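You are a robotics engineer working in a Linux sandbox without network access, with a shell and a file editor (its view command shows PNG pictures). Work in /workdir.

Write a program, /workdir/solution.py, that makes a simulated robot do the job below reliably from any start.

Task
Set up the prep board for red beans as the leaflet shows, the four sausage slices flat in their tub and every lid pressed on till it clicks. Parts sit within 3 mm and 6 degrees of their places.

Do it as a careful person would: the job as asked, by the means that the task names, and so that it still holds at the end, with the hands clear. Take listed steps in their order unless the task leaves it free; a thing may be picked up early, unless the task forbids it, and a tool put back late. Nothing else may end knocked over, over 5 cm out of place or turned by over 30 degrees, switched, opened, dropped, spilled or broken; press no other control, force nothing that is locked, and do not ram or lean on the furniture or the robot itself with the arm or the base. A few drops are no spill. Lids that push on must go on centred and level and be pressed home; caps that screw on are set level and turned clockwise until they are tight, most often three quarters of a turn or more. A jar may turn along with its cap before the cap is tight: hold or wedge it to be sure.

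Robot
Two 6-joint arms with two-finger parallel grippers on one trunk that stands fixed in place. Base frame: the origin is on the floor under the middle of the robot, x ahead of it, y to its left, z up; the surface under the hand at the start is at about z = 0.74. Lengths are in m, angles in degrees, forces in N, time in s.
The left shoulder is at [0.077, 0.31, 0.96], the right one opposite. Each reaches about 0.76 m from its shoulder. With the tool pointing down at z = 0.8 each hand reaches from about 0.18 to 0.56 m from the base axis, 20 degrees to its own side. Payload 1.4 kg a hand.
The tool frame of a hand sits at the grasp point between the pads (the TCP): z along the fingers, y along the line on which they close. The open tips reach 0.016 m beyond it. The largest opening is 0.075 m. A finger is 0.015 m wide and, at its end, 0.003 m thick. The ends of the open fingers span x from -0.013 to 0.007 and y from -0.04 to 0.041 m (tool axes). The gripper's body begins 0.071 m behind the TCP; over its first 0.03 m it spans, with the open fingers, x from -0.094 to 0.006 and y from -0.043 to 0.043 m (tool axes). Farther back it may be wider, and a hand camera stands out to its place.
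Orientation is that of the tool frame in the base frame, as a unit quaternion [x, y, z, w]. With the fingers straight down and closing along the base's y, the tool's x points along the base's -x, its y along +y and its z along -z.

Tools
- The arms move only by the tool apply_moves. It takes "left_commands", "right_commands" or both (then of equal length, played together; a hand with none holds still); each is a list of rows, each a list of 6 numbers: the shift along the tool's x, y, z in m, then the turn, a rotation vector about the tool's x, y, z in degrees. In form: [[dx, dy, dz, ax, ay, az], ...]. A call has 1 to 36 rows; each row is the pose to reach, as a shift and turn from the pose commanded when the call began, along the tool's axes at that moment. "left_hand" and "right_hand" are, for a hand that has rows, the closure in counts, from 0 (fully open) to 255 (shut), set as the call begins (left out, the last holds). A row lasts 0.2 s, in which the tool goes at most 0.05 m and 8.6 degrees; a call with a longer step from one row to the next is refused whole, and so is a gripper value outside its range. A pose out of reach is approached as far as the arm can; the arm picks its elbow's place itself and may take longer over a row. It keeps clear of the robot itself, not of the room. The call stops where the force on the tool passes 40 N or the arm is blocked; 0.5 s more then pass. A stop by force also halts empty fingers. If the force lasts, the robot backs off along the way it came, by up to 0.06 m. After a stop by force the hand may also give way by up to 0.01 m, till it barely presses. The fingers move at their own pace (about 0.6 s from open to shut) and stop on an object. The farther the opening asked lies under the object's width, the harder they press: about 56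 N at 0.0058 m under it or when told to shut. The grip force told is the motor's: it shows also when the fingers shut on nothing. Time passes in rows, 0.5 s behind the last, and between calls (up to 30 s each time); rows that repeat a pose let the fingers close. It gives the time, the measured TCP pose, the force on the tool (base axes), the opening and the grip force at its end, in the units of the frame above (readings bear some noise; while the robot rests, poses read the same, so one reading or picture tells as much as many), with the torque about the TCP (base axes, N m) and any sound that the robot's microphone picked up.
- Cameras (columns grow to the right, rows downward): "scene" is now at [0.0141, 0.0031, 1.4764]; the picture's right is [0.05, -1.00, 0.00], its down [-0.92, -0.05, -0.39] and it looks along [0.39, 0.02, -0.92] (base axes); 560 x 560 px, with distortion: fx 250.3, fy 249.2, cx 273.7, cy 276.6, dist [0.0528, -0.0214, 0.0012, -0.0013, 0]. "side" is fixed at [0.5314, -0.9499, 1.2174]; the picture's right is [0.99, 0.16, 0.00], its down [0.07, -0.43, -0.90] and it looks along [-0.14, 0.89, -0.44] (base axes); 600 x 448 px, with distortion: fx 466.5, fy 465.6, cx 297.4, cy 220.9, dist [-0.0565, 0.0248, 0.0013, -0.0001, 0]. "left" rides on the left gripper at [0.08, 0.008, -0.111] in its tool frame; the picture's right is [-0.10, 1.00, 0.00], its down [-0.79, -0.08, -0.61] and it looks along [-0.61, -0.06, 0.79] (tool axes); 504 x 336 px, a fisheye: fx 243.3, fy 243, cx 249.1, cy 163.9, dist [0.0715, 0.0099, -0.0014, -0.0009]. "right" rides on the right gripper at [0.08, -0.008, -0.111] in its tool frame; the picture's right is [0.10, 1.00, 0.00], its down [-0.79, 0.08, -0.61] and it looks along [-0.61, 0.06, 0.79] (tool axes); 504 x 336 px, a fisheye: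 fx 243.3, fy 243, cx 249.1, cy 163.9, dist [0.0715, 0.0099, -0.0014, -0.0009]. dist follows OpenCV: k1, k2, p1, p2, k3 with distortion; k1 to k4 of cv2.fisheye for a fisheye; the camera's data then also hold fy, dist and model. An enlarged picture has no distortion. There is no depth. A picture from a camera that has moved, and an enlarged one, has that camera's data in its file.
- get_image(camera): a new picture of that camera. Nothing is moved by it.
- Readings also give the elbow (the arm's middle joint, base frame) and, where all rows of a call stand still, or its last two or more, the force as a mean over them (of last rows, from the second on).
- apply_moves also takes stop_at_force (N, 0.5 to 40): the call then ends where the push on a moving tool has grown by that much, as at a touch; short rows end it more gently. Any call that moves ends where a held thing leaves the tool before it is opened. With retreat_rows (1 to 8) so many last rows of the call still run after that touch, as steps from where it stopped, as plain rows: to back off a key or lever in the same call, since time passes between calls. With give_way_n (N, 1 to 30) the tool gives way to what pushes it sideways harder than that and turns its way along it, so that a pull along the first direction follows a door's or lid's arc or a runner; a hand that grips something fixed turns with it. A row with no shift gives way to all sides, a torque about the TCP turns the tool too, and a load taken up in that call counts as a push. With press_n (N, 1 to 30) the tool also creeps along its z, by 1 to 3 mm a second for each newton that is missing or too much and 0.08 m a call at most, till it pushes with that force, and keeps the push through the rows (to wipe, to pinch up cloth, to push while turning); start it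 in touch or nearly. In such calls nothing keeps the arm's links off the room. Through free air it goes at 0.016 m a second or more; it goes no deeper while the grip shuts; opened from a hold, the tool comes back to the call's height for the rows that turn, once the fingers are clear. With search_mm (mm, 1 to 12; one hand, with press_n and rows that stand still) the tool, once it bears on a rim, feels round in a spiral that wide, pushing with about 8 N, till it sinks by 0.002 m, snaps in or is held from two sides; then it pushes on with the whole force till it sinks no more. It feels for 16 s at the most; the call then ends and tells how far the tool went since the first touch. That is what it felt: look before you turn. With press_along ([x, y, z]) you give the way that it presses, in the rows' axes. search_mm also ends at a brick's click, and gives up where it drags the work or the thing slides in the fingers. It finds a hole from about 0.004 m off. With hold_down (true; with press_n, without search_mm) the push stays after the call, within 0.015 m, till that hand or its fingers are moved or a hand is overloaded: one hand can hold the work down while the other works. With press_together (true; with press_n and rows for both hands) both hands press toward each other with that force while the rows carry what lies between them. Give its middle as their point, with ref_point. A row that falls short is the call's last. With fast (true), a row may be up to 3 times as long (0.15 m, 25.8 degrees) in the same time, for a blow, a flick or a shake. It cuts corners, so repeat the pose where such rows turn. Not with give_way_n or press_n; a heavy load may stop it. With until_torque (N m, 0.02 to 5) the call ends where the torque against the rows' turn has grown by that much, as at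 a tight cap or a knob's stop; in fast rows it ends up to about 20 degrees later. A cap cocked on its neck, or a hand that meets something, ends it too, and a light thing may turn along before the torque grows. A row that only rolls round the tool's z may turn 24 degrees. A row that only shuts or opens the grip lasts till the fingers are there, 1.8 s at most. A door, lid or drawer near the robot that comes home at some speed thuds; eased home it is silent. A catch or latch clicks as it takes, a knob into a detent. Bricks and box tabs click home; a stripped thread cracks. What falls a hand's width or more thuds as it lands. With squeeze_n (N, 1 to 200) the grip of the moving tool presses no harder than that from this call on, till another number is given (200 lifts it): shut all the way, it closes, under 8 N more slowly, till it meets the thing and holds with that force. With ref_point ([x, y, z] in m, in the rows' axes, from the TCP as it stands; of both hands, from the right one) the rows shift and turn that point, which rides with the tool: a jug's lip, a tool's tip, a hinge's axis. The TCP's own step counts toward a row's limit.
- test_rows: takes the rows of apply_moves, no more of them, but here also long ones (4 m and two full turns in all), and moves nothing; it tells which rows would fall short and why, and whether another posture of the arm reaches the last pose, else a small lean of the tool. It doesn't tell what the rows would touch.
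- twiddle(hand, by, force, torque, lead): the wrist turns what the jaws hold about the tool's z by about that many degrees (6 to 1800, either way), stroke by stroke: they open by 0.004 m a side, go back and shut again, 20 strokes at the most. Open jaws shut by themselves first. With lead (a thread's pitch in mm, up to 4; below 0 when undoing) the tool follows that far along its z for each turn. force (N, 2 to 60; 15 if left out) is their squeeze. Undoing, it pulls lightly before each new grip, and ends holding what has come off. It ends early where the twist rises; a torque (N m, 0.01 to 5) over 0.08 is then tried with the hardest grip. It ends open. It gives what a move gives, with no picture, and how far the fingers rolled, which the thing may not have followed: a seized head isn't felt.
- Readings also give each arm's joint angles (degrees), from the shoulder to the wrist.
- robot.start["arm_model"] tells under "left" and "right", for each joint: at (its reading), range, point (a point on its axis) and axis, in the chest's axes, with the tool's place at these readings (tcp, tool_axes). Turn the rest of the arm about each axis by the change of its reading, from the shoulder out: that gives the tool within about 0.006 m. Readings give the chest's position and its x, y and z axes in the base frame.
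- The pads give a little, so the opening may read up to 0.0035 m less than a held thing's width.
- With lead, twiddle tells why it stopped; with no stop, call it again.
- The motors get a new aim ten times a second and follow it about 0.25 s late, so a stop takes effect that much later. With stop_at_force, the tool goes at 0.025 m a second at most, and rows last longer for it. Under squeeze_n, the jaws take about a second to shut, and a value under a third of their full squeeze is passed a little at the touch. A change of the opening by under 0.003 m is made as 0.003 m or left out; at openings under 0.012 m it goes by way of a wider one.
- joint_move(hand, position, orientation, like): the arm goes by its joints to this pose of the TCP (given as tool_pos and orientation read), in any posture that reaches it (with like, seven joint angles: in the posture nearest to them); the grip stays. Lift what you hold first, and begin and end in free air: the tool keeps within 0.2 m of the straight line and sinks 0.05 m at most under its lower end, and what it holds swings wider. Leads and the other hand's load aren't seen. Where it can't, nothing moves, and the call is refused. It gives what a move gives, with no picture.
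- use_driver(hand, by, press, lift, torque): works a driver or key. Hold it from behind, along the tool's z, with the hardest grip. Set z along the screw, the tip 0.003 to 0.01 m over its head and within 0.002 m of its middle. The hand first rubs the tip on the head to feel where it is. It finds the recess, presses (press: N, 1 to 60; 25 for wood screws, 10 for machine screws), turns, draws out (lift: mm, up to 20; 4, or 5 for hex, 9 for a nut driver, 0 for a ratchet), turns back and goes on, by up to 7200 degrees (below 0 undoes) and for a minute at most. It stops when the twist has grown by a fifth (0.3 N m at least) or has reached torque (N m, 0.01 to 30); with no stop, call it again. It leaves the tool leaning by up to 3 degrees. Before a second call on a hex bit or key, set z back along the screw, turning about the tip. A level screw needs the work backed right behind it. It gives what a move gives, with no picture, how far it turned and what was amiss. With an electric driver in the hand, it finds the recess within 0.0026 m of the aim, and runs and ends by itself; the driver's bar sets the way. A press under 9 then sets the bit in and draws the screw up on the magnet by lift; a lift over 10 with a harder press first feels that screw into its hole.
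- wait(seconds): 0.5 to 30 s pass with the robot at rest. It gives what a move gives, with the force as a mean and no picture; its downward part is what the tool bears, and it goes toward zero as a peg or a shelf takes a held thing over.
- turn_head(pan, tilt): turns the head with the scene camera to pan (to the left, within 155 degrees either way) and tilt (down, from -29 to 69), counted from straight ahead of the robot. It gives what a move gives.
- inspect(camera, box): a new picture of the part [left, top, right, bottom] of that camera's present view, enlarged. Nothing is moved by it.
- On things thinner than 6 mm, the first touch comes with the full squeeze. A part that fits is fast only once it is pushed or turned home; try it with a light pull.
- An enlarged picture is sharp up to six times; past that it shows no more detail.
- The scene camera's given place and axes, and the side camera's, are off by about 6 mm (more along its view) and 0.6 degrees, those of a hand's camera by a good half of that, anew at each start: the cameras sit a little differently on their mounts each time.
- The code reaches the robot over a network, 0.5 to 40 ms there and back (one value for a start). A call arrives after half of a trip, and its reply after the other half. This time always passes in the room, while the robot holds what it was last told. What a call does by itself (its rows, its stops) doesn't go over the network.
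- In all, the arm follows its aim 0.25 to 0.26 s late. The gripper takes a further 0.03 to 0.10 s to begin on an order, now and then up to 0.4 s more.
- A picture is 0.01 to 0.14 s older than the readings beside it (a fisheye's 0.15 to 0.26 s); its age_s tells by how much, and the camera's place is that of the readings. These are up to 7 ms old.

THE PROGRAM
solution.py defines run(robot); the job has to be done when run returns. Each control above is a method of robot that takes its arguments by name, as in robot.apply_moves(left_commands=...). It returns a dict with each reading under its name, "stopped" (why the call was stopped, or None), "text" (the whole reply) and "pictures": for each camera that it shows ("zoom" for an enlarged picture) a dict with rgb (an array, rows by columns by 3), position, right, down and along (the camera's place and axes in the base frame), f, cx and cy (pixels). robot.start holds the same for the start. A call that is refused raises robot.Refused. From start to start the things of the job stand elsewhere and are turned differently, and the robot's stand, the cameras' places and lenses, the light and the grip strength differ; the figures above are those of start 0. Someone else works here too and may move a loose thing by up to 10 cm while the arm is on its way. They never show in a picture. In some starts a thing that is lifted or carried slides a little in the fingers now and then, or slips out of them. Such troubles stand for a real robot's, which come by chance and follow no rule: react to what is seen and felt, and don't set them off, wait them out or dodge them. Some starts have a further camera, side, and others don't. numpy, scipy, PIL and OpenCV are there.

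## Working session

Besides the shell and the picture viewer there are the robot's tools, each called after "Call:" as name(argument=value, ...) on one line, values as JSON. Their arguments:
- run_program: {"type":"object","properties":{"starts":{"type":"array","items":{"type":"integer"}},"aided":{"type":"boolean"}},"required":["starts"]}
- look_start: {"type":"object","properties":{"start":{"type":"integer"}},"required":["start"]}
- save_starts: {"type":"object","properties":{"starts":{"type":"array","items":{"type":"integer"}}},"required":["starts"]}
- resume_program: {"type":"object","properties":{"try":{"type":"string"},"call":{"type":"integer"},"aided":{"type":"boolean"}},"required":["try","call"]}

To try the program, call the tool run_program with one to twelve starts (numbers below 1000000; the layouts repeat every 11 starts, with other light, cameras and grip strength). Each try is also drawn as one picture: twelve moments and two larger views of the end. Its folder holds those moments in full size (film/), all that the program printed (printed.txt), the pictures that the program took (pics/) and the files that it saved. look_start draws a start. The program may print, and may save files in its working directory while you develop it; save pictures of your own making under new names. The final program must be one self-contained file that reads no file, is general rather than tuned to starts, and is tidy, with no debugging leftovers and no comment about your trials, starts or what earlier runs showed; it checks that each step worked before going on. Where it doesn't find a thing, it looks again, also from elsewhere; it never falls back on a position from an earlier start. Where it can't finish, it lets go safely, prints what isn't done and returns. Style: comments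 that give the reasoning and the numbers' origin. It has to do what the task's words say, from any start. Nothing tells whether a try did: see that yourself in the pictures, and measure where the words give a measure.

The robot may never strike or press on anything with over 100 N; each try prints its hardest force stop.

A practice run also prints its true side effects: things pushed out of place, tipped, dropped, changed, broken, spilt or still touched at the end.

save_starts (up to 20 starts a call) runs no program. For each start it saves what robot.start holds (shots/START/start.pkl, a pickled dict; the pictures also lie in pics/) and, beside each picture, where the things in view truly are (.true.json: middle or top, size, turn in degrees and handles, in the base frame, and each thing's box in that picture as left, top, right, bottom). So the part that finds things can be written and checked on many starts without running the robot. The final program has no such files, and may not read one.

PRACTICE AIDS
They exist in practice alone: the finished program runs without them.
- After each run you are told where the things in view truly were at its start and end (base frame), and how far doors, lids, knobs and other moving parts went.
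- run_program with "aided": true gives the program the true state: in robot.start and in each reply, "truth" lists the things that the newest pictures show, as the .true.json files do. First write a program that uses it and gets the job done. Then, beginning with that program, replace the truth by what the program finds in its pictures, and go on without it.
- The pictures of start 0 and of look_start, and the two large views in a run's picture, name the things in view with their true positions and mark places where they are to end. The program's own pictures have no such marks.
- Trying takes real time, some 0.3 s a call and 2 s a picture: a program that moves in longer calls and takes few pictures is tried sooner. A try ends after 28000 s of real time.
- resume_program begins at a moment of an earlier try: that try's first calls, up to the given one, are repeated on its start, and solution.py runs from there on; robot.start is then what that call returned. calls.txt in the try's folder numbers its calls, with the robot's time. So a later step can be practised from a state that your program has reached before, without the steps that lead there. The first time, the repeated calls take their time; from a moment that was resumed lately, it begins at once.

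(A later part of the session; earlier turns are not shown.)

```bash
cd /workdir; cat src/s3_arm.py src/s6_hand.py
```

```text
# ---------------------------------------------------------------------------
# The arms' build
# ---------------------------------------------------------------------------

SIDES = {'left': 1, 'right': -1}
# Link lengths from robot.start['arm_model'], turned back to the upright pose.
SHOULDER_OFFSET, UPPER_ARM, FOREARM, WRIST = 0.02, 0.264, np.array([-0.06, 0, 0.245]), 0.074
TOOL = np.array([0.044, 0, 0.1663])
# The joints' ranges less 2 degrees, in angles in which both arms are alike.
# The elbow is straight at 14 degrees; short of 24 it would be hard to steer.
JOINT_LOW = np.array([-146, -86, 24, -86, -86, -116]) * DEG
JOINT_HIGH = np.array([146, 116, 173, 86, 86, 116]) * DEG
FULL_OPENING = 0.075
TIP = 0.016  # the fingertips reach that far beyond the TCP


def arm_base(side):
    return np.array([0.06, 0.3 * SIDES[side], 0.96])


def arm_frames(side, q):
    """The frames of the six links, each at its joint, and the tool's."""
    steps = (((SHOULDER_OFFSET, 0, 0), rot_y), ((0, 0, UPPER_ARM), rot_y), (FOREARM, rot_y),
             ((0, 0, WRIST), rot_x), ((0, 0, 0), rot_z))
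    frames = [Pose(arm_base(side), rot_z(q[0]))]
    for (offset, turn), angle in zip(steps, q[1:]):
        frames.append(frames[-1] @ Pose(offset, turn(angle)))
    return frames + [frames[-1] @ Pose(TOOL)]


def solve_arm(side, tool):
    """The joint angles (elbow up) that give this tool pose; if it is too far, the elbow is straight."""
    wrist = tool.p - tool.R @ TOOL - arm_base(side)
    heading = math.atan2(wrist[1], wrist[0])
    m = rot_z(-heading) @ tool.R
    pitch = math.atan2(m[0, 2], m[2, 2]) % (2 * math.pi)
    out = math.hypot(wrist[0], wrist[1]) - SHOULDER_OFFSET - WRIST * math.sin(pitch)
    up = wrist[2] - WRIST * math.cos(pitch)
    forearm = math.hypot(FOREARM[0], FOREARM[2])
    cosine = (out * out + up * up - UPPER_ARM ** 2 - forearm ** 2) / (2 * UPPER_ARM * forearm)
    cosine = max(-1.0, min(1.0, cosine))
    bend = math.acos(cosine)
    shoulder = math.atan2(out, up) - math.atan2(forearm * math.sin(bend), UPPER_ARM + forearm * cosine)
    elbow = bend + math.atan2(-FOREARM[0], FOREARM[2])
    return np.array([heading, shoulder, elbow, pitch - shoulder - elbow,
                     -math.asin(max(-1.0, min(1.0, m[1, 2]))), math.atan2(m[1, 0], m[1, 1])])


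def tool_axes(heading, tilt):
    """Fingers down and closing level, then tipped by tilt toward heading, away from the camera."""
    return rot_z(heading) @ rot_y(math.pi - tilt)


def camera_mount(side):
    """The hand camera's nominal pose in the tool frame."""
    s = SIDES[side]
    axes = np.array([[-0.0974 * s, 0.9952, 0], [-0.7871, -0.077 * s, -0.612],
                     [-0.6091, -0.0596 * s, 0.7908]]).T
    return Pose((0.0803, 0.008 * s, -0.111), Rotation.from_matrix(axes).as_matrix())


# A finger as two convex pieces, by corners (x, thickness, z) in the tool frame.
FINGER_PIECES = (
    ((0.007, 0.003, TIP), (-0.008, 0.003, TIP), (-0.05, 0.012, -0.024),
     (-0.05, 0.021, -0.07), (0.007, 0.021, -0.07), (0.007, 0.021, -0.055)),
    ((-0.05, 0.012, -0.024), (-0.097, 0.021, -0.04), (-0.097, 0.021, -0.056), (-0.05, 0.021, -0.07)),
)


def hide_gripper(view, tool, opening, margin):
    """Masks the hand in its own camera's picture."""
    pieces = [[(x, y, z) for x in (0.009, -0.095) for y in (-0.045, 0.045) for z in (-0.062, -0.09)]]
    for sign in (1, -1):
        for piece in FINGER_PIECES:
            pieces.append([(x, sign * (opening / 2 + dy), z)
                           for x, thickness, z in piece for dy in (0, thickness)])
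    for piece in pieces:
        view.hide(tool.world(piece), margin * view.focal[0])


class Fingers:
    """The fingers' outline as their own camera sees it, measured in its pictures:
    the inner face's far edge (x, z) and the front face's outer edge (thickness, z)."""

    kind = 'fingers'
    INNER = ((0.007, 0.0161), (-0.0042, 0.0161), (-0.015, 0.0043), (-0.025, -0.0106))
    OUTER = ((0.0025, 0.016), (0.00715, -0.0105), (0.0128, -0.024))
    TONE = (-1.1, 0, 0)

    def __init__(self, opening):
        self.pose, self.opening = Pose(), opening

    def edges(self, eye):
        parts = []
        for sign in (1, -1):
            inner = [np.array([x, sign * self.opening / 2, z]) for x, z in self.INNER]
            outer = [np.array([0.007, sign * (self.opening / 2 + t), z]) for t, z in self.OUTER]
            for corners, outward in ((inner, (-0.3, 0, 1)), (outer, (0, sign, 0))):
                for a, b in zip(corners, corners[1:]):
                    parts.append(Edges(line(a, b, 10, 0.12), unit(b - a), outward, self.TONE))
        return Edges.join(parts).placed(self.pose)


def weight_torques(frames):
    """About what torque (N m) the arm's weight puts on its second to fifth joint."""
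    masses = ((1.2, (frames[1].p + frames[2].p) / 2), (1.0, (frames[2].p + frames[3].p) / 2),
              (0.45, frames[4].p), (1.0, frames[5].world([0.003, 0, 0.055])))
    torques = []
    for joint, axis in ((1, 1), (2, 1), (3, 1), (4, 0)):
        lever = sum(mass * (centre - frames[joint].p) for mass, centre in masses[joint - 1:])
        torques.append(9.81 * (lever[0] * frames[joint].R[1, axis] - lever[1] * frames[joint].R[0, axis]))
    return np.array(torques)


class Calibration:
    """Where an arm's hand truly is when it is read at some pose.

    A Kalman filter learns it from the hand camera's views of the things. Its state:
    six joint offsets, four joints' flex under weight (rad per N m), the shift and
    tilt of the arm's base, and a rest that holds only near the last view."""

    OFFSET, FLEX, BASE, REST = slice(0, 6), slice(6, 10), slice(10, 15), slice(15, 21)
    SIGMAS = np.r_[[2.5 * DEG] * 6, 0.001, 0.002, 0.01, 0.01, [0.008] * 3, [0.5 * DEG] * 2,
                   [0.0015] * 3, [0.3 * DEG] * 3]

    def __init__(self, side):
        self.side = side
        self.state = np.zeros(len(self.SIGMAS))
        self.doubt = np.diag(self.SIGMAS ** 2)
        self.last_view = Pose()

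    def nearness(self, tool):
        step = self.last_view.step_to(tool)
        return math.exp(-(norm(step[:3]) / 0.25) ** 2 - (norm(step[3:]) / (60 * DEG)) ** 2)

    def joint_errors(self, q, state):
        return state[self.OFFSET] + np.r_[0, state[self.FLEX] * weight_torques(arm_frames(self.side, q)), 0]

    def base_error(self, state):
        base = Pose(arm_base(self.side))
        return base.nudged(np.r_[state[self.BASE], 0]) @ base.inverse()

    def true_pose(self, reading, state=None):
        state = self.state if state is None else state
        q = solve_arm(self.side, reading)
        tool = self.base_error(state) @ arm_frames(self.side, q + self.joint_errors(q, state))[-1]
        return tool.nudged(state[self.REST] * self.nearness(tool))

    def joints_for(self, tool):
        """The joint readings at which the hand truly is at this pose, or None if out of reach."""
        bare = tool.nudged(-self.state[self.REST] * self.nearness(tool))
        q = solve_arm(self.side, self.base_error(self.state).inverse() @ bare)
        read = q - self.joint_errors(q, self.state)
        inside = (read > JOINT_LOW).all() and (read < JOINT_HIGH).all() and q[2] > JOINT_LOW[2] - 4 * DEG
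        return read if inside else None

    def expect(self, reading, mount):
        """The camera's pose and its covariance for a new view."""
        tool = self.true_pose(reading)
        # Some of the rest is renewed at every view, since repeated views err alike.
        keep = np.ones(len(self.state))
        keep[self.REST] = min(self.nearness(tool), 0.85)
        self.state[self.REST] *= self.nearness(tool)
        self.doubt = self.doubt * np.outer(keep, keep) + np.diag((1 - keep ** 2) * self.SIGMAS ** 2)
        self.last_view = tool
        self.expected = self.true_pose(reading) @ mount
        self.jacobian = np.array([self.expected.step_to(self.true_pose(reading, self.state + step) @ mount)
                                  for step in 1e-5 * np.eye(len(self.state))]).T / 1e-5
        return self.expected, self.jacobian @ self.doubt @ self.jacobian.T

    def learn(self, reading, mount, camera, camera_doubt):
        """Takes over the pose and covariance that a fit has made of the expected ones."""
        before = self.jacobian @ self.doubt @ self.jacobian.T
        gain = self.doubt @ self.jacobian.T @ np.linalg.inv(before)
        for _ in range(3):
            self.state += gain @ (self.true_pose(reading) @ mount).step_to(camera)
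            self.last_view = self.true_pose(reading)
        self.doubt = self.doubt + gain @ (camera_doubt - before) @ gain.T


# ---------------------------------------------------------------------------
# Driving an arm
# ---------------------------------------------------------------------------

# Steps per row of 0.2 s; apply_moves allows 0.05 m and 8.6 degrees.
BRISK, GENTLE, CREEP = 0.035, 0.01, 0.003
ROW_TURN = 7 * DEG
MOST_ROWS = 36


class Trouble(Exception):
    """A step has not gone as planned."""


class Hand:
    """One arm with its gripper and camera. All poses given to it are true ones."""

    def __init__(self, robot, side):
        self.robot, self.side = robot, side
        self.calibration = Calibration(side)
        self.mount, self.mount_doubt = camera_mount(side), spread(0.003, 0.35 * DEG)
        self.held, self.in_hand = None, None
        self.lead = np.zeros(3)
        self.read(robot.start)
        self.command = self.reading

    def read(self, reply):
        side = self.side
        self.reply = reply
        self.reading = Pose(reply[f'{side}_tool_pos'], Rotation.from_quat(reply[f'{side}_orientation']).as_matrix())
        self.opening = reply[f'{side}_width']
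        self.force = np.array(reply[f'{side}_contact_force'])

    @property
    def pose(self):
        return self.calibration.true_pose(self.reading)

    @property
    def load(self):
        """Points on what the hand holds, in the tool frame."""
        if not self.held:
            return np.zeros((0, 3))
        return Part(self.held.kind, self.held.colour, self.in_hand).hull()

    def command_for(self, pose):
        q = self.calibration.joints_for(pose)
        if q is None:
            raise Trouble(f'the {self.side} arm cannot reach {pose.p.round(3)}')
        return arm_frames(self.side, q)[-1]

    def send(self, commands, opening=None, pace=BRISK, rest=1, **options):
        """Goes through commanded poses in straight lines, at most pace a row, and stays
        for rest rows. Returns why the robot stopped on the way, or None."""
        poses = [self.command]
        for end in commands:
            start = poses[-1]
            step = start.step_to(end)
            count = math.ceil(max(norm(step[:3]) / pace, norm(step[3:]) / ROW_TURN, 1e-9))
            poses += [start.toward(end, (i + 1) / count) for i in range(count)]
        poses = poses[1:] + poses[-1:] * rest
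        if opening is not None:
            options[f'{self.side}_hand'] = int(round(255 * (1 - opening / FULL_OPENING)))
        for first in range(0, len(poses), MOST_ROWS):
            batch = poses[first:first + MOST_ROWS]
            steps = [self.command.inverse() @ pose for pose in batch]
            rows = [[*step.p, *np.degrees(rotvec(step.R))] for step in steps]
            self.read(self.robot.apply_moves(**{f'{self.side}_commands': rows}, **options))
            if self.reply['stopped']:
                self.command = self.reading
                return self.reply['stopped']
            self.command = batch[-1]
        return None

    def follow(self, poses, pace=BRISK, **options):
        return self.send([self.command_for(pose) for pose in poses], pace=pace, **options)

    def settle(self, pose):
        """Goes to a pose close by. Friction holds the joints a little short, so the aim is led on."""
        for _ in range(3):
            if self.follow([pose.shifted(self.lead)], GENTLE):
                raise Trouble(f'the {self.side} hand has met something')
            miss = pose.p - self.pose.p
            if norm(miss) < 0.0004:
                break
            self.lead = np.clip(self.lead + 0.8 * miss, -0.006, 0.006)

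    def carrying(self, axes, foot):
        """The tool pose, with about these axes, at which the held part stands upright at foot."""
        level = swing(axes @ self.in_hand.R[:, 2], UP) @ axes
        return Pose(foot - level @ self.in_hand.p, level)

    def grip(self, opening, rows=4, **options):
        return self.send([], opening, rest=rows, **options)

    def picture(self, point=None, half=140):
        """The whole picture, or an enlarged one of half pixels round a point."""
        if point is None:
            reply = self.robot.get_image(camera=self.side)
            picture = reply['pictures'][self.side]
        else:
            lens = View(self.robot.start['pictures'][self.side], self.pose @ self.mount)
            middle = np.clip(lens.project(point), half, lens.size - half)
            box = [int(v) for v in np.r_[middle - half, middle + half]]
            picture = self.robot.inspect(camera=self.side, box=box)['pictures']['zoom']
        return View(picture)

    def see_fingers(self, view):
        """Refines the camera's place on the hand from the open fingers in a view."""
        view.pose = self.mount
        reach = 0.004 + 20 * math.sqrt(self.mount_doubt[0, 0])
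        fit = Fit(view, {Fingers(self.opening): FIXED}, [], self.mount_doubt, reach)
        if fit.overall > 0.6:
            self.mount, self.mount_doubt = view.pose, fit.doubt[view] + spread(0.0002, 0)
        return fit.overall > 0.6

    def place_view(self, view, scene, point):
        """Fits the view's camera and the things in it to each other, and learns from that.

        Returns the fit, or None if the things aren't there as expected."""
        reading = view.stated @ camera_mount(self.side).inverse()
        view.pose, doubt = self.calibration.expect(reading, self.mount)
        tool = view.pose @ self.mount.inverse()
        hide_gripper(view, tool, self.opening, 0.012 + 4 * math.sqrt(self.mount_doubt[0, 0]))
        if self.held:
            self.held.pose = tool @ self.in_hand
            view.hide(self.held.hull(0.002), 0)
        others = [thing for thing in scene.things if thing is not self.held]
        things = [thing for thing in others if thing.kind != 'leaflet']
        before = [thing.pose for thing in things]
        blur = math.sqrt(np.trace(doubt[3:, 3:]) + (np.trace(doubt[:3, :3]) + 0.003 ** 2) / norm(point - view.pose.p) ** 2)
        fit = Fit(view, {thing: thing.doubt for thing in things}, others, doubt, min(2 * blur, 12 * DEG))
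        good = fit.overall > 0.45 and fit.points_on_edge >= 25
        for thing, pose in zip(things, before):
            if not good or fit.support[thing] < 0.4 or fit.seen[thing] < 0.25:
                thing.pose = pose
        if not good:
            return None
        self.calibration.learn(reading, self.mount, view.pose, fit.doubt[view])
        return fit

    def see_held(self, view, scene):
        """Finds how the held part sits in the fingers; returns how much of its outline agrees."""
        part, tool = self.held, view.pose @ self.mount.inverse()
        view.usable[:] = 1
        hide_gripper(view, tool, self.opening, 0.012)
        # The flat pads keep it centred and square; it can slide, and turn about their line.
        axes = np.kron(np.eye(2), tool.R)
        best = (0.0, self.in_hand)
        for slide, turn, reach in ((0.002, 2 * DEG, 1.2 * DEG), (0.008, 10 * DEG, 5 * DEG)):
            part.pose = tool @ self.in_hand
            doubt = axes @ spread((slide, 0.001, slide), (0.5 * DEG, turn, 0.5 * DEG)) @ axes.T
            support = Fit(view, {part: doubt}, scene.things, FIXED, reach).support[part]
            if support > best[0] + 0.05:
                best = (support, tool.inverse() @ part.pose)
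            if support > 0.7:
                break
        if best[0] > 0.35:
            self.in_hand = best[1]
        part.pose = tool @ self.in_hand
        return best[0]
```

```bash
cd /workdir; cat src/s4_find.py
```

```text
# ---------------------------------------------------------------------------
# Finding things from the head
# ---------------------------------------------------------------------------

# What is searched: all of the table that the arms could reach.
SEARCH_X, SEARCH_Y = (0.19, 0.88), (-0.80, 0.78)


def stitch(pictures):
    """One view from several enlargements of the same picture, which differ only in scale and shift."""
    focal = max(p['f'] for p in pictures)
    spans = [(np.array([[0, 0], p['rgb'].shape[1::-1]]) - (p['cx'], p['cy'])) * focal / p['f']
             for p in pictures]
    low, high = np.floor(np.min(spans, (0, 1))), np.ceil(np.max(spans, (0, 1)))
    size = tuple((high - low).astype(int))
    rgb, filled = np.zeros((size[1], size[0], 3), np.uint8), np.zeros(size[::-1], np.uint8)
    for p in pictures:
        k = focal / p['f']
        warp = np.array([[k, 0, -low[0] - k * p['cx']], [0, k, -low[1] - k * p['cy']]])
        inside = cv2.warpAffine(np.ones(p['rgb'].shape[:2], np.float32), warp, size) > 0.99
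        rgb[inside] = cv2.warpAffine(p['rgb'], warp, size, flags=cv2.INTER_CUBIC,
                                     borderMode=cv2.BORDER_REPLICATE)[inside]
        filled[inside] = 1
    view = View(dict(pictures[0], rgb=rgb, f=focal, cx=-low[0], cy=-low[1]))
    view.usable = cv2.erode(filled, np.ones((5, 5))).astype(np.float32)
    return view


def table_grid(step, z, xs=SEARCH_X, ys=SEARCH_Y):
    x, y = np.meshgrid(np.arange(*xs, step), np.arange(*ys, step), indexing='ij')
    return np.stack([x, y, np.full_like(x, z)], -1)


def table_tone(view):
    """Most of the space before the robot is bare table."""
    pixels = view.project(table_grid(0.015, TABLE_Z, (0.25, 0.7), (-0.4, 0.4))).reshape(-1, 2)
    return np.median(view.sample(view.tones, pixels), 0)


def likeness(tones, model):
    """How well tones (less the table's) pass for the model's, from 0 to 1."""
    difference = tones - model
    hue_slack = 0.07 + 0.2 * norm(np.asarray(model)[..., 1:])
    return np.exp(-0.5 * ((difference[..., 0] / 0.3) ** 2 + (norm(difference[..., 1:]) / hue_slack) ** 2))


def match_patch(view, z, weight, patch, headings):
    """The pose at the height z where a patch best covers the pixels that weight marks.

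    patch(x, y) tells where it wants them (1) and where not (-1)."""
    step = 0.004
    grid = table_grid(step, z)
    image = view.sample(weight.astype(np.float32), view.project(grid))
    x, y = np.meshgrid(*[np.arange(-62, 63) * step] * 2, indexing='ij')
    best, pose = -np.inf, None
    for heading in headings:
        c, s = math.cos(heading), math.sin(heading)
        wanted = patch(c * x + s * y, c * y - s * x)
        kernel = (wanted > 0) / (wanted > 0).sum() - (wanted < 0) / (wanted < 0).sum()
        score = cv2.filter2D(image, -1, kernel, borderType=cv2.BORDER_CONSTANT)
        if score.max() > best:
            best = score.max()
            pose = Pose(grid[np.unravel_index(score.argmax(), score.shape)], rot_z(heading))
    return pose, best


def find_board(view, table, others=()):
    """The wooden rectangle of the board's size; its recesses tell which way round it lies."""
    def patch(x, y):
        beyond = np.maximum(np.abs(x) - Board.HALF[0], np.abs(y) - Board.HALF[1])
        return np.where(beyond < 0, 1, np.where(beyond < 0.025, -1, 0))

    wood = likeness(view.tones - table, TONES['wood'][0])
    pose, score = match_patch(view, TABLE_Z + Board.THICKNESS, wood, patch, np.arange(0, 180, 2) * DEG)
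    found = []
    for turn in (0, math.pi):
        board = Board(pose @ Pose(R=rot_z(turn)))
        Fit(view, {board: on_table(0.01, 3 * DEG)}, others, reach=1 * DEG)
        found.append((Fit(view, {board: on_table(0.003, DEG)}, others, reach=0).support[board], board))
    support, board = max(found, key=lambda pair: pair[0])
    return board if score > 0.2 and support > 0.45 else None


class Leaflet:
    """The standing leaflet. Its pose is that of the middle of its lower edge, x pointing behind it."""

    kind = 'leaflet'
    HALF_WIDTH, LENGTH, LEAN = 0.213, 0.30, 30 * DEG
    top_tone = TONES['white'][0]

    def __init__(self, pose):
        self.pose = pose
        self.sheet = pose @ Pose(R=rot_y(self.LEAN))

    def crossing(self, starts, directions, grow=0.0):
        low, high = slab(self.sheet.local(starts), directions @ self.sheet.R,
                         np.array([0.01, -self.HALF_WIDTH, 0]), np.array([0.012, self.HALF_WIDTH, self.LENGTH]))
        return low.max(1), high.min(1)

    def hide_in(self, view):
        view.hide(self.sheet.world([(0.003, y, z) for y in (-self.HALF_WIDTH, self.HALF_WIDTH)
                                    for z in (0, self.LENGTH)]), 0)


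def find_leaflet(view, table):
    """A white band of the leaflet's width with bare table before and beside it."""
    def patch(x, y):
        beyond = np.maximum(-x, np.abs(y) - Leaflet.HALF_WIDTH)
        return np.where(x > 0.03, 0, np.where(beyond < 0, 1, np.where(beyond < 0.02, -1, 0)))

    tones = view.tones - table
    white = np.clip(tones[..., 0] / 0.2, 0, 1) * (norm(tones[..., 1:]) < 0.22)
    pose, score = match_patch(view, TABLE_Z, white, patch, np.arange(-16, 17, 1) * DEG)
    return Leaflet(pose) if score > 0.35 else None


def find_wall(view):
    """The y of the wall on the left: the nearest long straight edge on that side of the table."""
    ys = np.arange(0.40, 0.90, 0.003)
    xs = np.linspace(0.25, 0.85, 60)
    strength = np.zeros(len(ys))
    for slope in np.arange(-0.06, 0.061, 0.015):
        y = ys[:, None] + slope * (xs - 0.5)
        points = np.stack([np.broadcast_to(xs, y.shape), y, np.full_like(y, TABLE_Z)], -1)
        inner, outer = (view.sample(view.tones, view.project(points + (0, dy, 0))) for dy in (-0.008, 0.008))
        strength = np.maximum(strength, norm(np.median(outer - inner, 1)))
    strong = strength > max(0.06, 0.6 * strength.max())
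    return ys[np.argmax(strong)] if strong.any() else ys[-1]


def colour_match(view, table, part, others):
    """How well the part's faces in the picture have its colours."""
    edges = visible_edges(part, others, view.pose.p)
    pixels = view.project(edges.points - 0.003 * edges.normals)
    if not len(pixels):
        return 0.0
    tones = view.sample(view.tones, pixels) - table
    models = (part.top_tone, part.side_tone, part.side_tone + DARKER)[:3 if part.kind == 'tub' else 2]
    return np.mean(np.max([likeness(tones, m) for m in models], 0))


def find_parts(view, table, kind, colour, spots, others, count=1):
    """Up to count upright parts of a kind, the clearest first, each with a score from 0 to 1.

    Its outline is tried at all spots (places of its underside) and fitted at the best."""
    model = Part(kind, colour, Pose())
    # Its colour has to show on its top, or on the near side of an open tub.
    toward = unit((view.pose.p - spots) * (1, 1, 0))
    probe = spots + UP * model.height + (toward * model.radius - 0.01 * UP) * (kind == 'tub')
    pixels = view.project(probe)
    tones = view.sample(view.tones, pixels) - table
    keep = np.maximum(likeness(tones, model.top_tone), likeness(tones, model.side_tone)) > 0.2
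    keep &= view.sample(view.usable, pixels) > 0.5
    spots, toward = spots[keep], toward[keep]
    if not len(spots):
        return []
    edges = model.edges(np.array([0.55, 0, 0.7]))[::3]
    sides = []
    for offset in (-0.002, 0.002):
        local = edges.points + offset * edges.normals
        points = (spots[:, None] + toward[:, None] * local[:, :1]
                  + np.cross(UP, toward)[:, None] * local[:, 1:2] + UP * local[:, 2:])
        sides.append(view.sample(view.tones, view.project(points)) - table)
    inner = np.maximum(likeness(sides[0], edges.inner), likeness(sides[0], model.side_tone))
    score = (np.clip(norm(sides[0] - sides[1]) / 0.25, 0, 1) * inner).mean(1)
    found = []
    for _ in range(2 * count + 3):
        best = np.argmax(score)
        if score[best] < 0.15:
            break
        score[norm(spots - spots[best]) < 0.015] = 0
        part = Part(kind, colour, Pose(spots[best]))
        fit = Fit(view, {part: on_table(0.005)}, others, reach=0)
        if fit.seen[part] > 0.35:
            match = min(1.0, colour_match(view, table, part, others) / 0.55)
            found.append((fit.support[part] * match, part))
    chosen = []
    for quality, part in sorted(found, key=lambda pair: -pair[0]):
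        if all(norm(part.pose.p - other.pose.p) > 1.7 * part.radius for _, other in chosen):
            chosen.append((quality, part))
    return chosen[:count]


def clash(a, b, eye):
    """Whether two candidates can't both be there: they overlap, or one would hide the other."""
    if {a.kind, b.kind} == {'plate', 'slice'}:
        return False
    if norm((a.pose.p - b.pose.p)[:2]) < a.radius + b.radius - 0.008:
        return True
    for front, back in ((a, b), (b, a)):
        enter, leave = front.crossing(back.top[None], unit(eye - back.top)[None], -0.008 * (front.kind == 'slice'))
        if leave[0] > max(enter[0], 0):
            return True
    return False


class Scene:
    """What is known of the table: the things, each with its pose and the covariance of that."""

    def __init__(self):
        tubs, jars = Board.ROWS['tub'][3], Board.ROWS['jar'][3]
        self.tubs = [Part('tub', colour, None) for colour in tubs]
        self.lids = [Part('lid', colour, None) for colour in tubs]
        self.jars = [Part('jar', colour, None) for colour in jars]
        self.slices = [Part('slice', 'meat', None) for _ in range(4)]
        self.plate = Part('plate', 'white', None)
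        self.board, self.leaflet, self.wall = None, None, 0.45

    @property
    def all_parts(self):
        return [self.plate] + self.tubs + self.jars + self.lids + self.slices

    @property
    def parts(self):
        return [part for part in self.all_parts if part.pose is not None]

    @property
    def things(self):
        return [thing for thing in (self.board, self.leaflet) if thing] + self.parts

    def bare_table(self, points, margin=0.0):
        """Which points are clear of the board, the leaflet and the wall."""
        free = (np.abs(self.board.pose.local(points)[..., :2]) > Board.HALF + margin).any(-1)
        if self.leaflet:
            local = self.leaflet.pose.local(points)
            free &= (local[..., 0] < -margin) | (np.abs(local[..., 1]) > Leaflet.HALF_WIDTH + margin)
        return free & (points[..., 1] < self.wall - margin)

    def search(self, view):
        """Looks for the parts whose place isn't known, in a view from the head."""
        table = table_tone(view)
        if self.leaflet:
            self.leaflet.hide_in(view)
        spots = table_grid(0.003, TABLE_Z).reshape(-1, 3)
        spots = spots[self.bare_table(spots)]
        missing = [part for part in self.all_parts if part.pose is None]
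        for colour in dict.fromkeys(part.colour for part in missing):
            wanted = [part for part in missing if part.colour == colour]
            if colour == 'meat' and self.plate.pose is not None:
                on_plate = norm((spots - self.plate.pose.p)[:, :2]) < self.plate.radius - 0.01
                places = spots + PLATE_FLOOR * UP * on_plate[:, None]
            else:
                places = spots
            options = {}
            for kind in {part.kind for part in wanted}:
                found = find_parts(view, table, kind, colour, places, self.things, 6 if kind == 'slice' else 3)
                options[kind] = [(quality, part) for quality, part in found if quality > 0.35
                                 and not any(clash(part, other, view.pose.p) for other in self.parts)]
            # Things of one colour pass for each other, so they are chosen together.
            best, chosen = 0.0, ()
            for choice in itertools.product(*(options[part.kind] + [(0.0, None)] for part in wanted)):
                total = sum(quality for quality, _ in choice)
                there = [part for _, part in choice if part]
                if total > best and not any(clash(a, b, view.pose.p) for a, b in itertools.combinations(there, 2)):
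                    best, chosen = total, choice
            for part, (_, found) in zip(wanted, chosen):
                if found:
                    part.pose, part.doubt = found.pose, on_table(0.003)
```

```bash
cd /workdir; cat src/s5_plan.py
```

```text
# ---------------------------------------------------------------------------
# Planning
# ---------------------------------------------------------------------------

def bearing(side, point):
    """The direction and the distance of a point from the arm's upright axis."""
    offset = point - arm_base(side)
    return math.atan2(offset[1], offset[0]), math.hypot(offset[0], offset[1])


def sweep(side, start, end, step=0.035):
    """Poses on the way from start to end, swinging round the arm's axis. The hand
    turns about the vertical only, save for the change of its tilt, so what it holds stays upright."""
    ends = []
    for pose in (start, end):
        azimuth, distance = bearing(side, pose.p)
        heading = math.atan2(-pose.R[0, 1], pose.R[1, 1])
        ends.append((np.array([azimuth, distance, pose.p[2], wrap(heading - azimuth)]),
                     Pose(R=rot_z(-heading) @ pose.R)))
    (a, tilt_a), (b, tilt_b) = ends
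    change = b - a
    length = math.hypot(change[0] * max(a[1], b[1]), norm(change[1:3]))
    turn = math.hypot(change[0] + change[3], norm(tilt_a.step_to(tilt_b)))
    count = max(1, math.ceil(length / step), math.ceil(turn / (6.5 * DEG)))
    poses = []
    for share in np.arange(1, count + 1) / count:
        azimuth, distance, z, heading = a + share * change
        point = arm_base(side) * (1, 1, 0) + rot_z(azimuth) @ (distance, 0, z)
        poses.append(Pose(point, rot_z(azimuth + heading) @ tilt_a.toward(tilt_b, share).R))
    return poses


def joint_sweep(side, start, end):
    """Poses on the way from start to end with all joints turning evenly, which never leaves their ranges."""
    a, b = solve_arm(side, start), solve_arm(side, end)
    count = max(1, math.ceil(np.abs(b - a).max() / (4 * DEG)))
    return [arm_frames(side, a + (b - a) * (i + 1) / count)[-1] for i in range(count)]


def parked(side):
    """Hand raised to about the head's height, where it hides nothing of the table."""
    return Pose((0.42, 0.3 * SIDES[side], 1.31), tool_axes(0, 80 * DEG))


def finger_points():
    """Points on the edges of a finger whose inner face lies at y = 0."""
    front = [(0.007, z) for z in (0.016, 0.01, 0.003, -0.004, -0.011, -0.018, -0.025, -0.034, -0.045, -0.057, -0.07)]
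    back = [(0.001, 0.016), (-0.0045, 0.016), (-0.01, 0.01), (-0.015, 0.004), (-0.023, -0.003), (-0.032, -0.01),
            (-0.041, -0.017), (-0.05, -0.024), (-0.065, -0.029), (-0.08, -0.034), (-0.097, -0.04)]
    middle = [(-0.005, 0.0), (-0.01, -0.012), (-0.015, -0.028), (-0.03, -0.04), (-0.055, -0.05)]
    x, z = np.array(front + back + middle).T
    thickness = np.interp(-z, (-0.016, 0.0105, 0.024, 0.043), (0.0027, 0.0072, 0.013, 0.021))
    return np.r_[np.c_[x, 0 * x, z], np.c_[x, thickness, z]]


def body_balls(side):
    """Balls (x, y, z, radius) in the tool frame that cover the gripper's body, the
    wrist's motor, and the camera with its stalk. The camera's size was felt on the table."""
    mount = camera_mount(side)
    balls = [(x, y, -0.086, 0.018) for x in np.linspace(-0.082, -0.008, 4) for y in np.linspace(-0.042, 0.042, 4)]
    balls += [(-0.044, 0, -0.125, 0.045), (-0.11, 0, -0.17, 0.045)]
    balls += [(*mount.world([x, y, z]), 0.0) for x in (-0.014, 0, 0.014) for y in (-0.01, 0.01) for z in (0, -0.012, -0.024)]
    balls += [(*point, 0.006) for point in line(mount.world([0, 0.003, -0.024]), (-0.02, 0, -0.17), 6, 0.1)]
    return np.array(balls)


FINGER_POINTS = finger_points()
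BODY_BALLS = {side: body_balls(side) for side in SIDES}
LINK_RADIUS = 0.045


def box_distance(points, low, high):
    beyond = np.maximum(low - points, points - high)
    return norm(np.maximum(beyond, 0)) + np.minimum(beyond.max(-1), 0)


class Room:
    """The obstacles as they stand at one moment, without some of the parts."""

    def __init__(self, scene, without=()):
        self.scene = scene
        self.parts = [part for part in scene.parts if part not in without and part is not scene.plate]
        self.middles = np.array([part.middle for part in self.parts]).reshape(-1, 3)
        self.axes = np.array([part.pose.R[:, 2] for part in self.parts]).reshape(-1, 3)
        self.sizes = np.array([(part.radius, part.height / 2) for part in self.parts]).reshape(-1, 2)

    def to_parts(self, points):
        offsets = points[:, None] - self.middles
        along = np.einsum('npk,pk->np', offsets, self.axes)
        out = np.sqrt(np.maximum(np.einsum('npk,npk->np', offsets, offsets) - along ** 2, 0)) - self.sizes[:, 0]
        up = np.abs(along) - self.sizes[:, 1]
        return np.where((out > 0) & (up > 0), np.hypot(out, up), np.maximum(out, up))

    def to_things(self, points):
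        """Each point's distance from the nearest obstacle, the table and the plate aside."""
        scene = self.scene
        gaps = [self.to_parts(points).min(1, initial=1.0),
                box_distance(scene.board.pose.local(points), np.r_[-Board.HALF, -0.1], np.r_[Board.HALF, 0]),
                # The wall and the leaflet are known from the head only, so they get a wider berth.
                scene.wall - 0.012 - points[:, 1],
                # The platform that the arms stand on.
                box_distance(points, np.array([-1, -0.46, 0]), np.array([0.175, 0.46, 0.895]))]
        if scene.leaflet:
            gaps.append(box_distance(scene.leaflet.sheet.local(points), np.array([0, -Leaflet.HALF_WIDTH, -0.05]),
                                     np.array([0.1, Leaflet.HALF_WIDTH, Leaflet.LENGTH])) - 0.005)
        return np.min(gaps, 0)

    def above_ground(self, points):
        """Each point's height over the table, or over the plate, which is a shallow dish."""
        height, plate = points[:, 2] - TABLE_Z, self.scene.plate
        if plate.pose is None:
            return height
        out = norm((points - plate.pose.p)[:, :2]) - plate.radius
        return height - np.interp(out, (-0.022, -0.002, 0.003, 0.006), (PLATE_FLOOR, plate.height, plate.height, 0))

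    def clearance(self, side, tool, q, opening, load=None):
        """The least room round the arm at this pose, the fingers' over the ground aside."""
        half = FINGER_POINTS + (0, opening / 2, 0)
        fingers = tool.world(np.r_[half, half * (1, -1, 1)] if load is None else np.r_[half, half * (1, -1, 1), load])
        frames = arm_frames(side, q)
        links = np.r_[line(frames[2].p, frames[3].p, 5, 0), [frames[4].p]]
        balls = np.r_[tool.world(BODY_BALLS[side][:, :3]), links]
        radii = np.r_[BODY_BALLS[side][:, 3], [LINK_RADIUS] * len(links)]
        gaps = self.to_things(np.r_[fingers, balls])
        if self.above_ground(fingers).min() < 0:
            return -1.0
        # Only the fingers are seen beside what they might touch, so all else needs 2 mm more.
        return min(gaps[:len(fingers)].min(), (gaps[len(fingers):] - radii).min() - 0.002,
                   (self.above_ground(balls) - radii).min() + 0.001)


# How far under a part's top the fingertips take it. A slice's lower half stays
# free to go into its tub, which is too narrow for the fingers.
GRASP_DEPTH = {'tub': 0.02, 'jar': 0.02, 'lid': 0.0115, 'slice': 0.0075}
TILTS = np.array([0, 10, -12, 18, 24, 29, 34, 38, 42, 46, 49, 52, 55, 58, 61, 64, 67]) * DEG
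HEADINGS = np.arange(-120, 121, 10) * DEG
# Whatever travels keeps over this height, which clears a lidded tub on the board by 2 cm.
CRUISE_Z = TABLE_Z + 0.092


class Hold:
    """A way to hold an upright part: the hand's tilt, and how far the tips pass the part's axis."""

    def __init__(self, part, tilt, bite):
        self.part, self.tilt, self.bite = part, tilt, bite
        # Falling short of the axis is a last resort, for things at the very end of the reach.
        self.cost = (tilt / (45 * DEG)) ** 2 + 150 * max(0.0, 0.003 * math.sin(tilt) - bite)

    def tool(self, foot, heading):
        """The tool's pose when the middle of the part's underside is at foot."""
        axes = tool_axes(heading, self.tilt)
        # The lowest point of the fingertips: their middle when upright, else a corner.
        tip = (0.0014 + 0.0056 * np.clip(self.tilt / (20 * DEG), -1, 1), 0, TIP)
        at = foot + rot_z(heading) @ (self.bite, 0, self.part.height - GRASP_DEPTH[self.part.kind])
        return Pose(at - axes @ tip, axes)


def holds(part):
    found = []
    for tilt in TILTS:
        bites = [0.003 * math.sin(tilt)] + ([-0.002, -0.005] if tilt > 40 * DEG else [])
        found += [Hold(part, tilt, bite) for bite in bites]
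    return found


def approach_opening(part):
    return min(FULL_OPENING, 2 * part.radius + 0.018)


def stance_cost(hand, tool, room, opening):
    """What speaks against working at this tool pose, coming from above; infinite if it can't be done."""
    q = hand.calibration.joints_for(tool)
    if q is None or hand.calibration.joints_for(tool.shifted(UP * 0.09)) is None:
        return math.inf
    gap = room.clearance(hand.side, tool, q, opening)
    if gap < 0.002:
        return math.inf
    # The fine corrections need some range left in each joint, above all in the elbow.
    spare = np.minimum(q - JOINT_LOW, JOINT_HIGH - q) / (np.array([8, 8, 25, 8, 12, 12]) * DEG)
    return 0.004 / gap + 0.8 * (np.maximum(1 - spare, 0) ** 2).sum() + 0.08 * (q[4] ** 2 + q[5] ** 2)


def best_stance(hand, hold, foot, room, opening):
    """The cost and the heading of the best stance with this hold of a part at foot."""
    azimuth, distance = bearing(hand.side, foot)
    # No heading reaches farther than this.
    if distance > 0.56 + 0.22 * abs(math.sin(hold.tilt)):
        return math.inf, 0.0
    return min((stance_cost(hand, hold.tool(foot, azimuth + turn), room, opening), azimuth + turn)
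               for turn in HEADINGS)


def release_opening(part):
    return 2 * part.radius + 0.009


class Stance:
    """A hand with a hold and a heading for a part at some place, and what that costs."""

    def __init__(self, hand, hold, foot, room, opening):
        self.hand, self.hold, self.foot = hand, hold, foot
        cost, self.heading = best_stance(hand, hold, foot, room, opening)
        self.cost = cost + hold.cost

    def tool(self, foot):
        return self.hold.tool(foot, self.heading)


def by_cost(stances):
    return sorted((stance for stance in stances if stance.cost < math.inf), key=lambda stance: stance.cost)


def stances(hands, part, foot, room, opening):
    return by_cost(Stance(hand, hold, foot, room, opening) for hand in hands for hold in holds(part))


def free_spots(room, part):
    """Places on the table with a finger's room all round the part."""
    spots = table_grid(0.02, TABLE_Z, (0.26, 0.62), (-0.5, 0.5)).reshape(-1, 3)
    gap = room.to_things(spots + 0.007 * UP)
    if room.scene.plate.pose is not None:
        gap = np.minimum(gap, norm(spots - room.scene.plate.pose.p) - room.scene.plate.radius)
    return spots[gap > part.radius + 0.022]


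def plan_stopover(picks, onward, room, part):
    """Where to set the part down so that one of the onward stances can take it from there.

    Returns the cost of the whole way and the stances for picking and setting down."""
    def strain(options, spots):
        # How far a hand reaches with ease grows with its tilt.
        return np.min([np.abs(norm((spots - arm_base(s.hand.side))[:, :2]) - 0.42 - 0.22 * math.sin(s.hold.tilt))
                       + 0.03 * (s.cost - options[0].cost) for s in options], 0)

    best = (math.inf, None, None)
    spots = free_spots(room, part)
    order = np.argsort(np.maximum(strain(picks, spots), strain(onward, spots)))
    tried = []
    for spot in spots[order]:
        if len(tried) >= (12 if best[1] else 60):
            break
        if any(norm(spot - other) < 0.03 for other in tried):
            continue
        tried.append(spot)
        rest = min(s.cost + Stance(s.hand, s.hold, spot, room, approach_opening(part)).cost for s in onward)
        for pick in picks if rest < best[0] else ():
            put = Stance(pick.hand, pick.hold, spot, room, approach_opening(part))
            if pick.cost + put.cost + rest < best[0]:
                best = (pick.cost + put.cost + rest, pick, put)
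    return best


def shortlist(options):
    """For each hand its best stance and two with ever more tilt, which reach farther."""
    chosen = []
    for option in options:
        same = [other.hold.tilt for other in chosen if other.hand is option.hand]
        if len(same) < 3 and all(option.hold.tilt > tilt + 9 * DEG for tilt in same):
            chosen.append(option)
    return chosen


def plan_move(hands, scene, part, goal, host=None):
    """The next move of a part toward goal, which may be on or in the part host.

    Returns the stances for picking it and for setting it down, at the goal or at
    a stopover, or None if there is no way."""
    room = Room(scene, [part])
    picks = stances(hands, part, part.pose.p, room, approach_opening(part))
    puts = stances(hands, part, goal, Room(scene, [part, host]), release_opening(part))
    if not picks or not puts:
        return None
    # A steep hand sees and presses better, so the last stance counts double.
    for put in puts:
        put.cost *= 2
    ways = [(pick.cost + put.cost, pick, put) for pick in picks for put in puts
            if pick.hand is put.hand and (pick.hold.tilt, pick.hold.bite) == (put.hold.tilt, put.hold.bite)]
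    # Every further grasp is a risk of its own.
    detour = 1.0
    if not ways or min(way[0] for way in ways) > picks[0].cost + puts[0].cost + 2 * detour:
        cost, pick, put = plan_stopover(shortlist(picks), shortlist(puts), room, part)
        ways.append((cost + detour, pick, put))
    cost, pick, put = min(ways, key=lambda way: way[0])
    if cost < math.inf:
        return pick, put
    return plan_fetch(picks, room, part) if picks[0].hold.tilt > 20 * DEG else None


def plan_fetch(picks, room, part):
    """A move that brings the part to where a steep hand can take it."""
    steep = copy.copy(picks[0])
    steep.hold = Hold(part, 10 * DEG, 0.0)
    _, pick, put = plan_stopover(shortlist(picks), [steep], room, part)
    return pick and (pick, put)


def cruising(side, tool, load):
    """The pose, raised till the hand and its load pass over everything on the table."""
    balls = BODY_BALLS[side]
    points = np.r_[FINGER_POINTS + (0, 0.04, 0), FINGER_POINTS * (1, -1, 1) - (0, 0.04, 0), load]
    lowest = min(tool.world(points)[:, 2].min(), (tool.world(balls[:, :3])[:, 2] - balls[:, 3]).min())
    return tool.shifted(UP * max(0.0, CRUISE_Z - lowest))


def plan_route(hand, goal, room):
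    """Poses from where the hand is to above goal: up, then across, if need be drawn in on the way."""
    side, load = hand.side, hand.load
    start, end = cruising(side, hand.pose, load), cruising(side, goal, load)
    direct = sweep(side, start, end)
    middle = direct[len(direct) // 2]
    azimuth, distance = bearing(side, middle.p)
    heading = math.atan2(-middle.R[0, 1], middle.R[1, 1])
    vias = [[]] + [[Pose(middle.p + rot_z(azimuth) @ (radius - distance, 0, rise), rot_z(turn) @ middle.R)]
                   for rise in (0, 0.05) for radius in (distance - 0.04, distance - 0.1, 0.42, 0.5)
                   for turn in (0, wrap(azimuth - heading))]
    # An empty hand may tilt as it likes.
    for via, way in itertools.product(vias, (sweep,) if hand.held else (sweep, joint_sweep)):
        stops = [start] + via + [end]
        poses = [cruising(side, pose, load) for a, b in zip(stops, stops[1:]) for pose in way(side, a, b)]
        joints = [hand.calibration.joints_for(pose) for pose in poses]
        if all(q is not None for q in joints):
            gaps = [room.clearance(side, pose, q, FULL_OPENING, load) for pose, q in zip(poses, joints)]
            if min(gaps) >= min(0.008, gaps[0], gaps[-1]):
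                return [start] + poses
    return None
```

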